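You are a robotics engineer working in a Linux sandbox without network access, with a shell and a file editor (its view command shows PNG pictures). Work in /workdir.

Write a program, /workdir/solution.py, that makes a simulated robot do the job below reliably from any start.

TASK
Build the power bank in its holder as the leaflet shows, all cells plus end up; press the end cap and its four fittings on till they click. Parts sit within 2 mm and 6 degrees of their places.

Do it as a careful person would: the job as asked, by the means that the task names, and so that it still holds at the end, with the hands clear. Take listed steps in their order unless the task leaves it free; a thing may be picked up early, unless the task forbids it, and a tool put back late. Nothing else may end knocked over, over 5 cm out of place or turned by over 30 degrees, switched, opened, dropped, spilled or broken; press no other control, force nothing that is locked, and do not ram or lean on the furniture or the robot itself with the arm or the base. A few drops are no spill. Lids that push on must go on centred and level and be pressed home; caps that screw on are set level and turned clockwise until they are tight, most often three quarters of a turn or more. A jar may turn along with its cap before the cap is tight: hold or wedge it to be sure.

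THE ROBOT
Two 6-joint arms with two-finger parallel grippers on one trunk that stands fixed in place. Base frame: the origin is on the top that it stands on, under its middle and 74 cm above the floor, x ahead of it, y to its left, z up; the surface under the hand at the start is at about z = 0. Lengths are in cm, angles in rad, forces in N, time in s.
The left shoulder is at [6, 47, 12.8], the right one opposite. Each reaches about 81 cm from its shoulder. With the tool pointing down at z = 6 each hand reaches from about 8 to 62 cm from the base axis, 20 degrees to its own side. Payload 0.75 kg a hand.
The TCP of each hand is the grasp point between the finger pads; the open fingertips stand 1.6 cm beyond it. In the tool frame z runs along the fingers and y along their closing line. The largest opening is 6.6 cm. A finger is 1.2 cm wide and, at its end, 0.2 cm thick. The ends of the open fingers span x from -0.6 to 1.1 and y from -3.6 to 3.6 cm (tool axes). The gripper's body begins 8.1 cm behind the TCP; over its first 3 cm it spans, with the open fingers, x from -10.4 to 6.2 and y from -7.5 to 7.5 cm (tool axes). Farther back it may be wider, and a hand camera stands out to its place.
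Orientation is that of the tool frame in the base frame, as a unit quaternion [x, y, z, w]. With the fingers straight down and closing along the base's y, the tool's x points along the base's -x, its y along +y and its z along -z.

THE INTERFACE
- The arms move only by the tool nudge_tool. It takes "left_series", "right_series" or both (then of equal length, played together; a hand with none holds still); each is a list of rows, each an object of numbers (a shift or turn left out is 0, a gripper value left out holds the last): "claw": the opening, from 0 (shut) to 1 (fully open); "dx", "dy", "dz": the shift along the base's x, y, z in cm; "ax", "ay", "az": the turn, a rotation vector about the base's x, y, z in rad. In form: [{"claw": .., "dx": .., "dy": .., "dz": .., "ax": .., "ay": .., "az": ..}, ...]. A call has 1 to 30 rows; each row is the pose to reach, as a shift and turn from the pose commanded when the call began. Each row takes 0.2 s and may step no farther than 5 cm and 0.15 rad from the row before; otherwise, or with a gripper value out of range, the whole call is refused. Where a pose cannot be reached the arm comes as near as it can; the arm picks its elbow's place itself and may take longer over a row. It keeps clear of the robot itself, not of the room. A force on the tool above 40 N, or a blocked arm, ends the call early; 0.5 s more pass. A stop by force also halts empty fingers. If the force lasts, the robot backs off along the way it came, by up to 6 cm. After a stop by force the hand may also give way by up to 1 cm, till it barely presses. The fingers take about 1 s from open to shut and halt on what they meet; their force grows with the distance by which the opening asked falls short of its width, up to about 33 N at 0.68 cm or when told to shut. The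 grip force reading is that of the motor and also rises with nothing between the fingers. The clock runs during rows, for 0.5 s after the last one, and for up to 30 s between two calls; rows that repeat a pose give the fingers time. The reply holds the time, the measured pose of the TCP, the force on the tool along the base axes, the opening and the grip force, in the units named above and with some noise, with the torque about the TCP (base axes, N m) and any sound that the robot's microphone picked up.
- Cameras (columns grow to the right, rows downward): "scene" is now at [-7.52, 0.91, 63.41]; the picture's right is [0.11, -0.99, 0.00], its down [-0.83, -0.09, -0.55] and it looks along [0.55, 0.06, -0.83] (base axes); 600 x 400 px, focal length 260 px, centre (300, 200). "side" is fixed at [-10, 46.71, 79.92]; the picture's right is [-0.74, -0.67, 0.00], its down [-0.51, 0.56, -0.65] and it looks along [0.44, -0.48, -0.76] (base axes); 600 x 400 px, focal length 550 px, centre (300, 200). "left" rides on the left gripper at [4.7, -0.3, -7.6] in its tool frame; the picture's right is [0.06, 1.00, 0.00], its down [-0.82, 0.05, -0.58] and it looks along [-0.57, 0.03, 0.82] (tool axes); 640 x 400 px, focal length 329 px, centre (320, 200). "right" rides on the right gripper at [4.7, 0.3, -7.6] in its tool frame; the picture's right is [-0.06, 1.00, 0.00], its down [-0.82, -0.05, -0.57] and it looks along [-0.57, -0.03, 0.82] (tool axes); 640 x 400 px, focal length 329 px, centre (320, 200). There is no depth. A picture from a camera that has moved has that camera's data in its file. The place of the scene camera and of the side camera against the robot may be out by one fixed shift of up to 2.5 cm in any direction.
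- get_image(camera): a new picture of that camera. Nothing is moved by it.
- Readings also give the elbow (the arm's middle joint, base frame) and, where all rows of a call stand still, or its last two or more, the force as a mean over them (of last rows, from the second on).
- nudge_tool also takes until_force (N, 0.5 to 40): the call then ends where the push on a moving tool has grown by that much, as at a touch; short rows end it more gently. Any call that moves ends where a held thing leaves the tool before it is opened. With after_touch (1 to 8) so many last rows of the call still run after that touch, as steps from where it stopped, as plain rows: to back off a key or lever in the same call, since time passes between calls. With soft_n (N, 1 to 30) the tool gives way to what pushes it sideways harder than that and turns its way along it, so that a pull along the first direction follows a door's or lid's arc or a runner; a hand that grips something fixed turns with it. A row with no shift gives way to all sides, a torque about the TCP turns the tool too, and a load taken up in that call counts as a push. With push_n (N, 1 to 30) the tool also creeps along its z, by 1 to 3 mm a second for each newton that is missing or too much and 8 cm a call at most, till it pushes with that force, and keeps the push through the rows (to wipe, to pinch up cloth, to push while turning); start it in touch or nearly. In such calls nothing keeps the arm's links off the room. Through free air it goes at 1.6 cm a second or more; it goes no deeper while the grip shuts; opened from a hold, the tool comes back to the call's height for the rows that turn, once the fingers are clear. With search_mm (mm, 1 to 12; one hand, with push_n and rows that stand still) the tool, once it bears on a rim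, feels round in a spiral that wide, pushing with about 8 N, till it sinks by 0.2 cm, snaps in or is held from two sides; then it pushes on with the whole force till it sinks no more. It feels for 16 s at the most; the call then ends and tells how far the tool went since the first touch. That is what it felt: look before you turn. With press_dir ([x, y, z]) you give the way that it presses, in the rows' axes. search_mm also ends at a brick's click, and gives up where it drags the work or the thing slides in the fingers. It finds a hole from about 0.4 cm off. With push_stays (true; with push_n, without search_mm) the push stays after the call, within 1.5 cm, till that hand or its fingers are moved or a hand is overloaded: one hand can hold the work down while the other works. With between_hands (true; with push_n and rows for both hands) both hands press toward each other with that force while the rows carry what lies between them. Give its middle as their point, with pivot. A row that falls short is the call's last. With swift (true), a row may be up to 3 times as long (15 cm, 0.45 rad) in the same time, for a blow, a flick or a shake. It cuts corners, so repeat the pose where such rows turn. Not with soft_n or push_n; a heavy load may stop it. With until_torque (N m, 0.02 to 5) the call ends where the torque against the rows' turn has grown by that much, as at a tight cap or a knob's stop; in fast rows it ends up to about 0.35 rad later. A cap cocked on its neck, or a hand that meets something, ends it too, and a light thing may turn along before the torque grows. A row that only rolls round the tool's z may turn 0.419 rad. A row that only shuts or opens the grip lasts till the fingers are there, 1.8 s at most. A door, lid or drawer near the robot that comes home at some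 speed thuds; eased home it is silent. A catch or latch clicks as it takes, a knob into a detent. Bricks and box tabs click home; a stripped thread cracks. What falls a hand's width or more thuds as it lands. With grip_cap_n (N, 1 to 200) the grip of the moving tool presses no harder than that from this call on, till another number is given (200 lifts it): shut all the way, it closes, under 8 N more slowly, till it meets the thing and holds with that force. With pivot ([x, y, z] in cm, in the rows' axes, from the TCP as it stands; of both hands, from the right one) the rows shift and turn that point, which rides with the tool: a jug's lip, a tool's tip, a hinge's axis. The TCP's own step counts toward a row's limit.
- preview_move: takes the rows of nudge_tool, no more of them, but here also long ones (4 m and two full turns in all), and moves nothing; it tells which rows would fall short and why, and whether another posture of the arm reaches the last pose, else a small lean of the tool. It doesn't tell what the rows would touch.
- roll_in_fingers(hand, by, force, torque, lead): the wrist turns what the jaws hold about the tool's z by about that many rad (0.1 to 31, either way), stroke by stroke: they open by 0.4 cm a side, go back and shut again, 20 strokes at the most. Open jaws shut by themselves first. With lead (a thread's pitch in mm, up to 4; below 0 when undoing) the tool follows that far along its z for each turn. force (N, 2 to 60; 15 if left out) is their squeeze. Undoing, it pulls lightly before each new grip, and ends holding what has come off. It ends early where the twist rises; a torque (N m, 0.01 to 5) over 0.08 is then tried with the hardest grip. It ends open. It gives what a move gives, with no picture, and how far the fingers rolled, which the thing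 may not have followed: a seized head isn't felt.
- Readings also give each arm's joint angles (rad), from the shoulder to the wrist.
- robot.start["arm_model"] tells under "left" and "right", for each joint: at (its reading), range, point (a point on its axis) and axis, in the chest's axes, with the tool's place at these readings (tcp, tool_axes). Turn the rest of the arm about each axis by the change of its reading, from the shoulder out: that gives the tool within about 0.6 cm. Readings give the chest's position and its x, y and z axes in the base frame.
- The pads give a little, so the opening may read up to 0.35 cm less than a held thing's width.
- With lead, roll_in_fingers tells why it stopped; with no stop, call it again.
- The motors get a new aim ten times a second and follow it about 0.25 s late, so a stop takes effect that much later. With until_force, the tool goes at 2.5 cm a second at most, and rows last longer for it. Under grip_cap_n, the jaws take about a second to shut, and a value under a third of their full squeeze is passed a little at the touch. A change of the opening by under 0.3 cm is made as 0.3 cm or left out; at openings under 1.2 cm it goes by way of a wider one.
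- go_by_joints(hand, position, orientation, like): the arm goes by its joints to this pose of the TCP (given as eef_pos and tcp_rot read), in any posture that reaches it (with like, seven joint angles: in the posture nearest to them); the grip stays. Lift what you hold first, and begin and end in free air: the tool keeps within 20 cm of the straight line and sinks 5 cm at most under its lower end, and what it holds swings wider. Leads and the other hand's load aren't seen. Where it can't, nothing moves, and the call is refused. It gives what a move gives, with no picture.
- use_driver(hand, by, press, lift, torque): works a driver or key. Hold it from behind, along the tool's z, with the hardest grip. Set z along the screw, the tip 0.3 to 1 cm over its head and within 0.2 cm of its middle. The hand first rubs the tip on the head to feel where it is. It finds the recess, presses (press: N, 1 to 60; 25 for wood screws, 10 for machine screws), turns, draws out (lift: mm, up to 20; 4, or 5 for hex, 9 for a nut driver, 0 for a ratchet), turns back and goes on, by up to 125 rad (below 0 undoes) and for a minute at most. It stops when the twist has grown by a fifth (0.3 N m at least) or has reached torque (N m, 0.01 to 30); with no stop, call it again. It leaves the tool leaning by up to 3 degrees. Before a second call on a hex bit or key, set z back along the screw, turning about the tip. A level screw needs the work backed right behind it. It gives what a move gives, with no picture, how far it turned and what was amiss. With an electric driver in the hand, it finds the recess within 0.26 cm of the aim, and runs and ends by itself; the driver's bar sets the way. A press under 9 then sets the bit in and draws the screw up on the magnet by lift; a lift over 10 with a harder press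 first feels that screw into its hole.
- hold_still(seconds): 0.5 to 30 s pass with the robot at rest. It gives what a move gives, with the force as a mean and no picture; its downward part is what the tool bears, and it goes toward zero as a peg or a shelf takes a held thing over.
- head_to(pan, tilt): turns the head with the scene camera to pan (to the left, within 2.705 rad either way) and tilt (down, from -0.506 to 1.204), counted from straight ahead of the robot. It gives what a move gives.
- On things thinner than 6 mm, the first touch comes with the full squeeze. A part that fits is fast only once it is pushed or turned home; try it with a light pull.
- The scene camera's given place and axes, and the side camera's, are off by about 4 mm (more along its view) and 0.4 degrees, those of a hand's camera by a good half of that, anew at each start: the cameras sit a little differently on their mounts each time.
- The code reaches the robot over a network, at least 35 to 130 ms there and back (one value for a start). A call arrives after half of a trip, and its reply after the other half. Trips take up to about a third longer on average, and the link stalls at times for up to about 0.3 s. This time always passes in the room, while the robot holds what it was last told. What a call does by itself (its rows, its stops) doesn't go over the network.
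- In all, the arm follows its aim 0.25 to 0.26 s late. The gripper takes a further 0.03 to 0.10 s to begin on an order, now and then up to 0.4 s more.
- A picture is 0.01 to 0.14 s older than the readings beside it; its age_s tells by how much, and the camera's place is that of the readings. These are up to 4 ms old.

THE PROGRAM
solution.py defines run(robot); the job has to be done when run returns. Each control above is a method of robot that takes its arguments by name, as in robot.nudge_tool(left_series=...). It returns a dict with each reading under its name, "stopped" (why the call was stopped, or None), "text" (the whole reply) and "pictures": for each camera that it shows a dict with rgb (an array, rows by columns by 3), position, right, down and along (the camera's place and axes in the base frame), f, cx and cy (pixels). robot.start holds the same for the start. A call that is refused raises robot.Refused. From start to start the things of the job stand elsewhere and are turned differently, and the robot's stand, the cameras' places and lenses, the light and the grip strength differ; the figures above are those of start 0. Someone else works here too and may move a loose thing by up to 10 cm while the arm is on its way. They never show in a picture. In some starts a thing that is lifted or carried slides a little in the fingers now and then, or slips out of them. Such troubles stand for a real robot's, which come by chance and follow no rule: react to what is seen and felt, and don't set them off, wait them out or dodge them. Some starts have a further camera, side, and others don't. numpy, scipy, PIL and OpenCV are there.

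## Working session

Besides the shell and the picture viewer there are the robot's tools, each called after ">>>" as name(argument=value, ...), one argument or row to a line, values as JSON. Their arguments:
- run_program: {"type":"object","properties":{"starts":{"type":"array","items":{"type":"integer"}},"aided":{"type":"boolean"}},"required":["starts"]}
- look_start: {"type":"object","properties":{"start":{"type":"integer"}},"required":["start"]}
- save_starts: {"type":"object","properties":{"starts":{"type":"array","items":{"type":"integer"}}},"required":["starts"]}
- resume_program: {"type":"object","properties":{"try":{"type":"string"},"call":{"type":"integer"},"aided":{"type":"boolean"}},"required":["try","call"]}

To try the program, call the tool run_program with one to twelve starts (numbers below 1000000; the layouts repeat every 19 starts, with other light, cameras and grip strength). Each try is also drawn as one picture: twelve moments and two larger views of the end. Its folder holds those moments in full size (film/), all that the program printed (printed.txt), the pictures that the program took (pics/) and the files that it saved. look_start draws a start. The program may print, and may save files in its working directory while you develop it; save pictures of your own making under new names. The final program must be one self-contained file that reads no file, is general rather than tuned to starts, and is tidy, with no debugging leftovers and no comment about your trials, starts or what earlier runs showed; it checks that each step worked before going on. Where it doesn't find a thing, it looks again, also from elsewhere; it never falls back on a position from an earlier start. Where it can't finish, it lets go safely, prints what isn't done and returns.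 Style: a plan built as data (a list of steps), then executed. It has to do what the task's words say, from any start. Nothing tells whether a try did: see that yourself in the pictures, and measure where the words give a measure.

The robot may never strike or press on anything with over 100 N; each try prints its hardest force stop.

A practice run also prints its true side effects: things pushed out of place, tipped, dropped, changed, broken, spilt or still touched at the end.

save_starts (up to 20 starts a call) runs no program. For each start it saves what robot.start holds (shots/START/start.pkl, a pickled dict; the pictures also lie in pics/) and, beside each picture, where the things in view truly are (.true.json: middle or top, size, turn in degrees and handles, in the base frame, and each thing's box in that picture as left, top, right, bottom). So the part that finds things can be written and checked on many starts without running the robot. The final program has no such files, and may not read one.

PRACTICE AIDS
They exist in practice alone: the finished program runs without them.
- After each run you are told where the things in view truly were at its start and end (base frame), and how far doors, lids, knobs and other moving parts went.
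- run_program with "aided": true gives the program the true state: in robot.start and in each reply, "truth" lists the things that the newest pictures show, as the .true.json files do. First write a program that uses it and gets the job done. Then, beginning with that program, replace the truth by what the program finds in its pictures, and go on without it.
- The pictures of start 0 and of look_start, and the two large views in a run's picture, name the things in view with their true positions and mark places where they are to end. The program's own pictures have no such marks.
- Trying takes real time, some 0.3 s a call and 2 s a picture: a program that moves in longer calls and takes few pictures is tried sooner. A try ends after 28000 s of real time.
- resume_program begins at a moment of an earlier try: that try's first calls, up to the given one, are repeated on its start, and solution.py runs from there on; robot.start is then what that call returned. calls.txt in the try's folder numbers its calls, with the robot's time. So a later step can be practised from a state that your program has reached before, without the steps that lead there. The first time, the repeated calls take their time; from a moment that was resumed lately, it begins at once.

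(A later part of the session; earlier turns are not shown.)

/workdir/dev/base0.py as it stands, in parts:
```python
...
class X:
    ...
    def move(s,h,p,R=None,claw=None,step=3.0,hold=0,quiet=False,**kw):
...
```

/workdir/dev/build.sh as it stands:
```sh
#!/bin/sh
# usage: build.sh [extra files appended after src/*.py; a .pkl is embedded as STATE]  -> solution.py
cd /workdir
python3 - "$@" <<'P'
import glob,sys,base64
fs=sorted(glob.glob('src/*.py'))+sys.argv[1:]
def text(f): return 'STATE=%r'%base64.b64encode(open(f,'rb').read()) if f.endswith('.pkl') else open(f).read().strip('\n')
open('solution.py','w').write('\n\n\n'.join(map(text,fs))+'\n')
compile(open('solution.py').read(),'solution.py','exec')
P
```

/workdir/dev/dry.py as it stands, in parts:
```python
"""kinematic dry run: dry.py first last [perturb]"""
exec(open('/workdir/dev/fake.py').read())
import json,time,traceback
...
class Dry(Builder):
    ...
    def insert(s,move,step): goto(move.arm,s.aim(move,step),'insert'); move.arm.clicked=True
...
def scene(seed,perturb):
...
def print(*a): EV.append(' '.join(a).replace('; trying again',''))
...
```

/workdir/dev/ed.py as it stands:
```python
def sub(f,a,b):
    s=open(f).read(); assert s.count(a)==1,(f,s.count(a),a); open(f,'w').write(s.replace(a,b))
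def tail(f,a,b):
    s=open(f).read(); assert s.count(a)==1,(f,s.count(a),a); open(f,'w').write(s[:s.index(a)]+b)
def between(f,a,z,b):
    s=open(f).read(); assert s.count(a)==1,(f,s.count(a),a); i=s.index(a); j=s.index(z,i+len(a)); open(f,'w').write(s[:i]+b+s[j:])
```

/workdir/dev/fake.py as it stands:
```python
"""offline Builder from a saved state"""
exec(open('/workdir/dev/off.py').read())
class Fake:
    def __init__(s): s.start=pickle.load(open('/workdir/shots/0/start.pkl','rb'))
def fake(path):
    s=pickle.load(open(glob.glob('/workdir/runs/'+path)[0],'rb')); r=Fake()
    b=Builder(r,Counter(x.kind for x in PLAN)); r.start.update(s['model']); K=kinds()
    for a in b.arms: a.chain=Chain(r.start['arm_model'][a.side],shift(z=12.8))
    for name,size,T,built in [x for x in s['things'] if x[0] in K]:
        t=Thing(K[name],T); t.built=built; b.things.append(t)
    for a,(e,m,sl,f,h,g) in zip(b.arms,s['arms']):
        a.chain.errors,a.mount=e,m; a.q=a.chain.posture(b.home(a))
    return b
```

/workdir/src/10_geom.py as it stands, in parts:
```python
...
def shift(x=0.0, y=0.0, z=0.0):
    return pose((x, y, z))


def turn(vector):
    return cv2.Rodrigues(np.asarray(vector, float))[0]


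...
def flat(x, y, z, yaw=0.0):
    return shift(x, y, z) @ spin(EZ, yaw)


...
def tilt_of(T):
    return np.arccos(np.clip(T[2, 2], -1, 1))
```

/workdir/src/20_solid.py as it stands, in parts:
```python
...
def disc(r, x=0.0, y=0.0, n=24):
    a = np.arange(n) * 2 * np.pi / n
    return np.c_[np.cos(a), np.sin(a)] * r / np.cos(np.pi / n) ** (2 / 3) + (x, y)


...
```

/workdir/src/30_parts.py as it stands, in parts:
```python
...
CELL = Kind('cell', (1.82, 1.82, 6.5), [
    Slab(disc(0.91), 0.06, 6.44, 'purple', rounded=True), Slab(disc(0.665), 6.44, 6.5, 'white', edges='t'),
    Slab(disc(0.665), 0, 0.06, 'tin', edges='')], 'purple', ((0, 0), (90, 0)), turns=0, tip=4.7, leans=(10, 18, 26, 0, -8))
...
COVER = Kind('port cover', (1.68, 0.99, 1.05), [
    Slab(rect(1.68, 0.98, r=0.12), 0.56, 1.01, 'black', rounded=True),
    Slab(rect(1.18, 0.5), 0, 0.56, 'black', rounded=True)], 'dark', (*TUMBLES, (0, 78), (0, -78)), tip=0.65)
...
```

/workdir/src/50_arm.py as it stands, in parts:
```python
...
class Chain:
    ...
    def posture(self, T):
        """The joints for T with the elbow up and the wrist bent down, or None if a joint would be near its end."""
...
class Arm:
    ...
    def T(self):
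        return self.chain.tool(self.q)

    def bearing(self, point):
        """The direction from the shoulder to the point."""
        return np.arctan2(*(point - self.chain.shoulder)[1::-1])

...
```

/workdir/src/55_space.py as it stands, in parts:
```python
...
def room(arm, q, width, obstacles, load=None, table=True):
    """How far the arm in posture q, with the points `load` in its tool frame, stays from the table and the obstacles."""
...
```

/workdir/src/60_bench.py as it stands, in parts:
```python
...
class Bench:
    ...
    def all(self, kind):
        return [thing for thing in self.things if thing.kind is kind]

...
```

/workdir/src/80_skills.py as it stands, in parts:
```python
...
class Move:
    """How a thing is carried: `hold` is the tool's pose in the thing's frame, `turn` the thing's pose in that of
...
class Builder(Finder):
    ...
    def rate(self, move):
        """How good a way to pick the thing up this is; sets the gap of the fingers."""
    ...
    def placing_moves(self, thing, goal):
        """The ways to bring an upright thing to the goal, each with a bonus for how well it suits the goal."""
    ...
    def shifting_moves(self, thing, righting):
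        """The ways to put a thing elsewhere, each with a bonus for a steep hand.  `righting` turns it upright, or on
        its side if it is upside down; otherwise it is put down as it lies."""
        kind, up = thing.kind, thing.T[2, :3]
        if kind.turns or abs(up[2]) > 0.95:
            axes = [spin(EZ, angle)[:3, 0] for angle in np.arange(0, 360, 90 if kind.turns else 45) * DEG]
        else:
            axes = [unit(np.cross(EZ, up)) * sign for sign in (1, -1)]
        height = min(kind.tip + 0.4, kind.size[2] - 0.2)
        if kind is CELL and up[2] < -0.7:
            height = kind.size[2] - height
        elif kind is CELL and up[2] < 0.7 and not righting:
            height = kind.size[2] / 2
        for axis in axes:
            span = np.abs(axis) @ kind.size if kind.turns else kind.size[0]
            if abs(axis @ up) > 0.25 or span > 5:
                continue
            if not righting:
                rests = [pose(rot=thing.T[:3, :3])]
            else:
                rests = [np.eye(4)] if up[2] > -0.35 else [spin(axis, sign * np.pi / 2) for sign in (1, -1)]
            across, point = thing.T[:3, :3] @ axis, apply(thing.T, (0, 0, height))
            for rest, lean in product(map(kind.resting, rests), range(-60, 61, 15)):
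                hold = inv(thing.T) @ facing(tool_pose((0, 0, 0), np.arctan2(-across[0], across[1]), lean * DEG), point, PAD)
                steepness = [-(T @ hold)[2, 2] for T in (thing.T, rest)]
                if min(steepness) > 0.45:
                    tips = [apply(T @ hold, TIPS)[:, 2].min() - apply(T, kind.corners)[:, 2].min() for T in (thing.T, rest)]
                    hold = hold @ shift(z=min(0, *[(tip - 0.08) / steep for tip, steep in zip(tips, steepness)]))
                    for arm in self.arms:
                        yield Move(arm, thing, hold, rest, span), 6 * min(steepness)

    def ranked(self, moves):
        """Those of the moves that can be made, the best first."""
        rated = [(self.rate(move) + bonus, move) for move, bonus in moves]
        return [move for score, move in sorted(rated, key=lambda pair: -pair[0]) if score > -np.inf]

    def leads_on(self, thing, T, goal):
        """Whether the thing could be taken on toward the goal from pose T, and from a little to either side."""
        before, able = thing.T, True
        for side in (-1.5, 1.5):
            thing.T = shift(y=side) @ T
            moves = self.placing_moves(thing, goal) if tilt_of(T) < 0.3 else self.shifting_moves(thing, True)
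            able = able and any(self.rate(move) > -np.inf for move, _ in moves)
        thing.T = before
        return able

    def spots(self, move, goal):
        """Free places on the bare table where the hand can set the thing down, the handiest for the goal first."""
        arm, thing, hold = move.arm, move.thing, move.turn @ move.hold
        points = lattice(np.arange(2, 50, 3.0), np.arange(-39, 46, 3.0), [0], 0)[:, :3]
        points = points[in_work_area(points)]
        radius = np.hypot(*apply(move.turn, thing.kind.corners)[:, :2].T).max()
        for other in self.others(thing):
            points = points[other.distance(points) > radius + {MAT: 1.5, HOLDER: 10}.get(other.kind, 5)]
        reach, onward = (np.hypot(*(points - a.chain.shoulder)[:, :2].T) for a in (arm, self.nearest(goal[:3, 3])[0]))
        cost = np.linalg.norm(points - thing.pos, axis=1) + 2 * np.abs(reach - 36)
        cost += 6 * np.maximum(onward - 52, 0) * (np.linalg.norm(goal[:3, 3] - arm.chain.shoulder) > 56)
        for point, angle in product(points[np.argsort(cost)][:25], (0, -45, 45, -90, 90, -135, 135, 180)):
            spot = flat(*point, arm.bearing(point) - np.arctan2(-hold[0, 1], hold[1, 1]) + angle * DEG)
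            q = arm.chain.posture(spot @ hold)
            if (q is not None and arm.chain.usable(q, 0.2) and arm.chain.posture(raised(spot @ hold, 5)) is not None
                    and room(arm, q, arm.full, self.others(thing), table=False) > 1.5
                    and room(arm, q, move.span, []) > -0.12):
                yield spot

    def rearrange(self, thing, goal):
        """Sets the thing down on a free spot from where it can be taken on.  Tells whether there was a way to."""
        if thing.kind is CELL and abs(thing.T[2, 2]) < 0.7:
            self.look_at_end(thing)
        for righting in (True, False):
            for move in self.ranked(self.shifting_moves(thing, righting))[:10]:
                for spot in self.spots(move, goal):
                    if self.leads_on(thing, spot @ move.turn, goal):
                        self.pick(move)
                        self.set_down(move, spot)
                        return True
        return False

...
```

```bash
cd /workdir && export OMP_NUM_THREADS=1 OPENBLAS_NUM_THREADS=1; (timeout 560 python3 dev/dry.py 100 138 0.25 > /tmp/d1.txt 2>&1 &  timeout 560 python3 dev/dry.py 200 238 0.25 > /tmp/d2.txt 2>&1; wait); cat /tmp/d1.txt /tmp/d2.txt | wc -l; cat /tmp/d1.txt /tmp/d2.txt | grep -E "FAIL|no free|cannot|short|no way|x[0-9]|Error" | cut -c1-420
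```

```text
76
101 L6 25s ok | port(8,-20 t76)>r(11,-12 t76); port(11,-11 t76)>r(11,-12 t76) x17; there is no way to grip the port cover x4; port(11,-11 t76)>l(14,12 t76); port(14,12 t76)>r(14,-12 t0)
104 L9 19s ok | port(29,-30 t76)>r(14,-12 t76); port(14,-12 t76)>r(14,-12 t76) x9; there is no way to grip the port cover x2; port(14,-12 t76)>l(14,12 t76); port(14,12 t76)>l(14,12 t0)
124 L10 47s FAIL 12 too many tries have failed [(array([  5. , -12. ,   0.6]), 76, array([ 0., -1.]))] | cell(11,22 t90)>l(2,12 t0); cell(5,18 t90)>l(5,12 t0); cell(34,16 t90)>l(41,36 t0); red (19,-20 t76)>r(5,-15 t76); red (5,-14 t76)>r(5,-15 t76) x16; there is no way to grip the red button x8; red (5,-14 t76)>r(5,-12 t76); red (5,-11 t76)>r(5,-12 t76) x22
126 L12 20s ok | cell(37,33 t90)>l(41,36 t0); port(21,3 t78)>r(14,-12 t78); port(14,-11 t78)>r(14,-12 t78) x12; there is no way to grip the port cover x3; port(14,-11 t78)>l(14,12 t78); port(14,13 t78)>l(14,12 t0)
129 L15 23s ok | cell(21,16 t90)>l(14,12 t0); cell(35,15 t90)>l(11,12 t90); cell(8,14 t90)>r(11,6 t0); port(18,-28 t76)>r(14,-12 t76); port(14,-12 t76)>r(14,-12 t76) x16; there is no way to grip the port cover x3; port(14,-12 t76)>l(14,12 t76); port(14,12 t76)>r(14,-12 t0)
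130 L16 20s ok | cell(57,27 t90)>l(41,36 t0); port(15,-24 t76)>r(14,-12 t0); port(21,-21 t76)>r(14,-12 t76); port(14,-12 t76)>r(14,-12 t76) x12; there is no way to grip the port cover x3; port(14,-12 t76)>l(14,12 t76); port(14,12 t76)>l(14,12 t0)
207 L17 47s FAIL 15 too many tries have failed [(array([  5. , -12. ,   0.8]), 78, array([ 0., -1.]))] | cell(15,-4 t90)>l(5,15 t90); cell(3,13 t90)>l(2,12 t0); gaug(41,10 t0)>l(41,36 t0); port(21,-23 t78)>r(5,-15 t78); port(5,-14 t78)>r(5,-15 t78) x14; there is no way to grip the port cover x8; port(5,-14 t78)>r(5,-12 t78); port(5,-11 t78)>r(5,-12 t78) x24
209 L0 7s FAIL 13 too many tries have failed [(array([22.7,  3. ,  0.9]), 76, array([-0.1, -1. ]))] | cell(21,20 t90)>l(11,6 t0); cell(56,27 t90)>l(44,36 t0); cell(42,17 t90)>l(44,36 t0); cell(34,8 t90)>l(14,12 t0); there is no way to grip the yellow lens x8
234 L6 19s ok | cell(43,34 t90)>l(44,45 t90); cell(41,45 t90)>l(41,45 t0); cell(29,25 t90)>l(17,15 t0); cell(23,-8 t90)>r(14,-3 t0); red (6,2 t0)>r(8,-9 t0); port(11,-15 t76)>r(11,-12 t76); port(11,-11 t76)>r(11,-12 t76) x10; there is no way to grip the port cover x2; port(11,-11 t76)>l(14,12 t76); port(14,12 t76)>l(14,12 t0)
```

```bash
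cd /workdir && cat > /tmp/e3.py <<'E'
import sys; sys.path.insert(0,'/workdir/dev')
from ed import *
S='src/80_skills.py'
sub(S,"""        height = min(kind.tip + 0.4, kind.size[2] - 0.2)
        if kind is CELL""","""        askew = [thing.T[:2, :3].T @ way for way in disc(1, n=12)] * (max(kind.size) < 2.1 and not righting)
        height = min(kind.tip + 0.4, kind.size[2] - 0.2)
        if kind is CELL""")
sub(S,"""        for axis in axes:
            span = np.abs(axis) @ kind.size if kind.turns else kind.size[0]
""","""        for k, axis in enumerate(map(unit, axes + askew)):
            span = np.ptp(kind.corners @ axis)
""")
sub(S,"yield Move(arm, thing, hold, rest, span), 6 * min(steepness)","yield Move(arm, thing, hold, rest, span), 6 * min(steepness) - 3 * (k >= len(axes))")
between(S,"        reach, onward = (np.hypot","        for point, angle in product(points[np","""        reach = {a: np.hypot(*(points - a.chain.shoulder)[:, :2].T) for a in self.arms}
        onward = [reach[way.arm] for way, _ in self.placing_moves(thing, goal)] or [reach[arm]]
        cost = np.linalg.norm(points - thing.pos, axis=1) + 2 * np.abs(reach[arm] - 36)
        cost += 6 * np.maximum(np.min(onward, axis=0) - 52, 0)
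""")
sub(S,"""        for righting in (True, False):
            for move in""","""        for righting, choosy in ((True, True), (True, False), (False, True))[::1 + (tilt_of(thing.T) < 0.3)]:
            for move in""")
sub(S,"                    if self.leads_on(thing, spot @ move.turn, goal):","                    if not choosy or self.leads_on(thing, spot @ move.turn, goal):")
E
python3 /tmp/e3.py; export OMP_NUM_THREADS=1 OPENBLAS_NUM_THREADS=1; (timeout 570 python3 dev/dry.py 100 145 0.25 > /tmp/d1.txt 2>&1 &  timeout 570 python3 dev/dry.py 200 245 0.25 > /tmp/d2.txt 2>&1; wait); cat /tmp/d1.txt /tmp/d2.txt | wc -l; cat /tmp/d1.txt /tmp/d2.txt | grep -E "FAIL|no free|cannot|short|no way|x[0-9]|Error|^209|^124|^101" | cut -c1-420
```

```text
83
101 L6 47s ok | port(8,-20 t76)>r(11,-12 t76); port(11,-11 t76)>r(11,-12 t76) x15; there is no way to grip the port cover x3; port(11,-11 t76)>l(14,12 t76); port(14,12 t76)>r(14,-12 t0)
104 L9 36s ok | port(29,-30 t76)>r(14,-12 t76); port(14,-12 t76)>r(14,-12 t76) x9; there is no way to grip the port cover x2; port(14,-12 t76)>l(14,12 t76); port(14,12 t76)>r(14,-12 t0)
124 L10 87s ok | cell(11,22 t90)>l(2,12 t0); cell(5,18 t90)>l(5,12 t0); cell(34,16 t90)>l(41,36 t0); red (19,-20 t76)>r(5,-15 t76); red (5,-14 t76)>r(5,-15 t76) x14; there is no way to grip the red button x6; red (5,-14 t76)>r(5,-12 t76); red (5,-11 t76)>r(5,-12 t76) x15; red (5,-12 t76)>r(5,-12 t0)
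126 L12 49s ok | cell(37,33 t90)>l(41,36 t0); port(21,3 t78)>r(14,-12 t78); port(14,-11 t78)>r(14,-12 t78) x17; there is no way to grip the port cover x4; port(14,-11 t78)>l(14,12 t78); port(14,13 t78)>l(14,12 t0)
129 L15 33s ok | cell(21,16 t90)>l(14,12 t0); cell(35,15 t90)>l(11,12 t90); cell(8,14 t90)>r(14,-12 t0); port(18,-28 t76)>r(14,-12 t76); port(14,-12 t76)>r(14,-12 t76) x10; there is no way to grip the port cover x2; port(14,-12 t76)>l(14,12 t76); port(14,12 t76)>r(14,-12 t0)
130 L16 49s ok | cell(57,27 t90)>l(41,36 t0); port(15,-24 t76)>r(14,-12 t0); port(21,-21 t76)>r(14,-12 t76); port(14,-12 t76)>r(14,-12 t76) x16; there is no way to grip the port cover x3; port(14,-12 t76)>l(14,12 t76); port(14,12 t76)>r(14,-12 t0)
207 L17 80s ok | cell(15,-4 t90)>l(5,15 t90); cell(3,13 t90)>l(2,12 t0); gaug(41,10 t0)>l(41,36 t0); port(21,-23 t78)>r(5,-15 t78); port(5,-14 t78)>r(5,-15 t78) x14; there is no way to grip the port cover x5; port(5,-14 t78)>r(5,-12 t78); port(5,-11 t78)>r(5,-12 t78) x11; port(5,-11 t78)>r(5,-15 t78); port(5,-15 t78)>r(5,-12 t0)
209 L0 8s ok | cell(21,20 t90)>l(17,15 t0); cell(56,27 t90)>l(44,36 t0); cell(42,17 t90)>l(44,36 t0); cell(34,8 t90)>l(14,12 t0); yell(23,4 t76)>r(14,-12 t76); yell(13,-12 t76)>r(14,-12 t0)
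234 L6 47s ok | cell(43,34 t90)>l(44,45 t90); cell(41,45 t90)>l(41,45 t0); cell(29,25 t90)>l(17,15 t0); cell(23,-8 t90)>r(14,-9 t0); red (6,2 t0)>r(8,-9 t0); port(11,-15 t76)>r(11,-12 t76); port(11,-11 t76)>r(11,-12 t76) x15; there is no way to grip the port cover x3; port(11,-11 t76)>l(14,12 t76); port(14,12 t76)>r(14,-12 t0)
243 L15 57s ok | cell(14,16 t90)>l(14,12 t0); gaug(48,0 t0)>l(14,12 t0); port(18,-15 t76)>r(14,-12 t0); port(12,2 t76)>l(14,12 t76); port(14,12 t76)>l(14,12 t76) x20; there is no way to grip the port cover x4; port(14,12 t76)>r(14,-12 t76); port(14,-12 t76)>l(14,12 t0)
```

```bash
cd /workdir && cat > dev/dry3.py <<'E'
import sys
__name__='x'
exec(open('/workdir/dev/dry.py').read())
b=scene(104,0.25)
t=[t for t in b.all(COVER) if tilt_of(t.T)>.3][0]
goal=flat(30.3,2.9,10,-np.pi/2)
for m in b.ranked(b.shifting_moves(t,True)):
    h=m.turn@m.hold; sp=list(b.spots(m,goal))
    q=m.arm.chain.posture(flat(14,-12,0,m.arm.bearing(np.array([14,-12,0]))-np.arctan2(-h[0,1],h[1,1]))@h)
    sys.stdout.write('%s pick z %s set z %s x %s spots %d  table %s\n'%(m.arm.side,(t.T@m.hold)[:3,2],h[:3,2],h[:3,0],len(sp),None if q is None else room(m.arm,q,m.span,[])))
E
python3 dev/dry3.py
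```

```text
right pick z [ 0.24  0.1  -0.97] set z [-0.   -0.87 -0.48] x [ 0.   -0.48  0.87] spots 0  table None
right pick z [ 0.24  0.1  -0.97] set z [-0.   -0.87 -0.48] x [-0.    0.48 -0.87] spots 0  table None
```

```bash
cd /workdir && cat > /tmp/e4.py <<'E'
import sys; sys.path.insert(0,'/workdir/dev')
from ed import *
S='src/80_skills.py'
sub(S,"""        before, able = thing.T, True
        for side in (-1.5, 1.5):
            thing.T = shift(y=side) @ T
            moves = self.placing_moves(thing, goal) if tilt_of(T) < 0.3 else self.shifting_moves(thing, True)
            able = able and any(self.rate(move) > -np.inf for move, _ in moves)
""","""        before, able, stands = thing.T, True, tilt_of(T) < 0.3
        for side in (-1.5, 1.5):
            thing.T = shift(y=side) @ T
            moves = self.placing_moves(thing, goal) if stands else self.shifting_moves(thing, True)
            able = able and any(self.rate(move) > -np.inf and (stands or list(islice(self.spots(move, goal), 1)))
                                for move, bonus in moves if stands or bonus > 3.6)
""")
E
python3 /tmp/e4.py; export OMP_NUM_THREADS=1 OPENBLAS_NUM_THREADS=1; (timeout 570 python3 dev/dry.py 100 155 0.25 > /tmp/d1.txt 2>&1 &  timeout 570 python3 dev/dry.py 200 255 0.25 > /tmp/d2.txt 2>&1; wait); cat /tmp/d1.txt /tmp/d2.txt | wc -l; cat /tmp/d1.txt /tmp/d2.txt | grep -E "FAIL|no free|cannot|short|no way|x[0-9]|Error|^209|^124|^101" | cut -c1-420
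```

```text
110
101 L6 10s ok | port(8,-20 t76)>r(11,-12 t76); port(11,-12 t76)>r(11,-12 t0)
124 L10 11s ok | cell(11,22 t90)>l(2,12 t0); cell(5,18 t90)>l(5,12 t0); cell(34,16 t90)>l(41,36 t0); red (19,-20 t76)>r(5,-15 t76); red (5,-15 t76)>r(5,-12 t0)
209 L0 8s ok | cell(21,20 t90)>l(17,15 t0); cell(56,27 t90)>l(44,36 t0); cell(42,17 t90)>l(44,36 t0); cell(34,8 t90)>l(14,12 t0); yell(23,4 t76)>r(14,-12 t76); yell(13,-12 t76)>r(14,-12 t0)
```

```bash
cd /workdir && python3 - <<'E'
import sys; sys.path.insert(0,'/workdir/dev')
from ed import *
sub('src/80_skills.py',"""                                for move, bonus in moves if stands or bonus > 3.6)""","""                                for move, _ in moves)""")
E
export OMP_NUM_THREADS=1 OPENBLAS_NUM_THREADS=1; (timeout 200 python3 dev/dry.py 100 110 0.25 > /tmp/d1.txt 2>&1 &  timeout 200 python3 dev/dry.py 124 134 0.25 > /tmp/d2.txt 2>&1; wait); cat /tmp/d1.txt /tmp/d2.txt | wc -l; cat /tmp/d1.txt /tmp/d2.txt | grep -E "FAIL|no free|cannot|short|no way|x[0-9]|Error" | cut -c1-420; dev/build.sh dev/hooks.py && python3 -c "exec(open('solution.py').read());print('ok')"; rm -f log.txt moves.pkl
```

```text
20
ok
```

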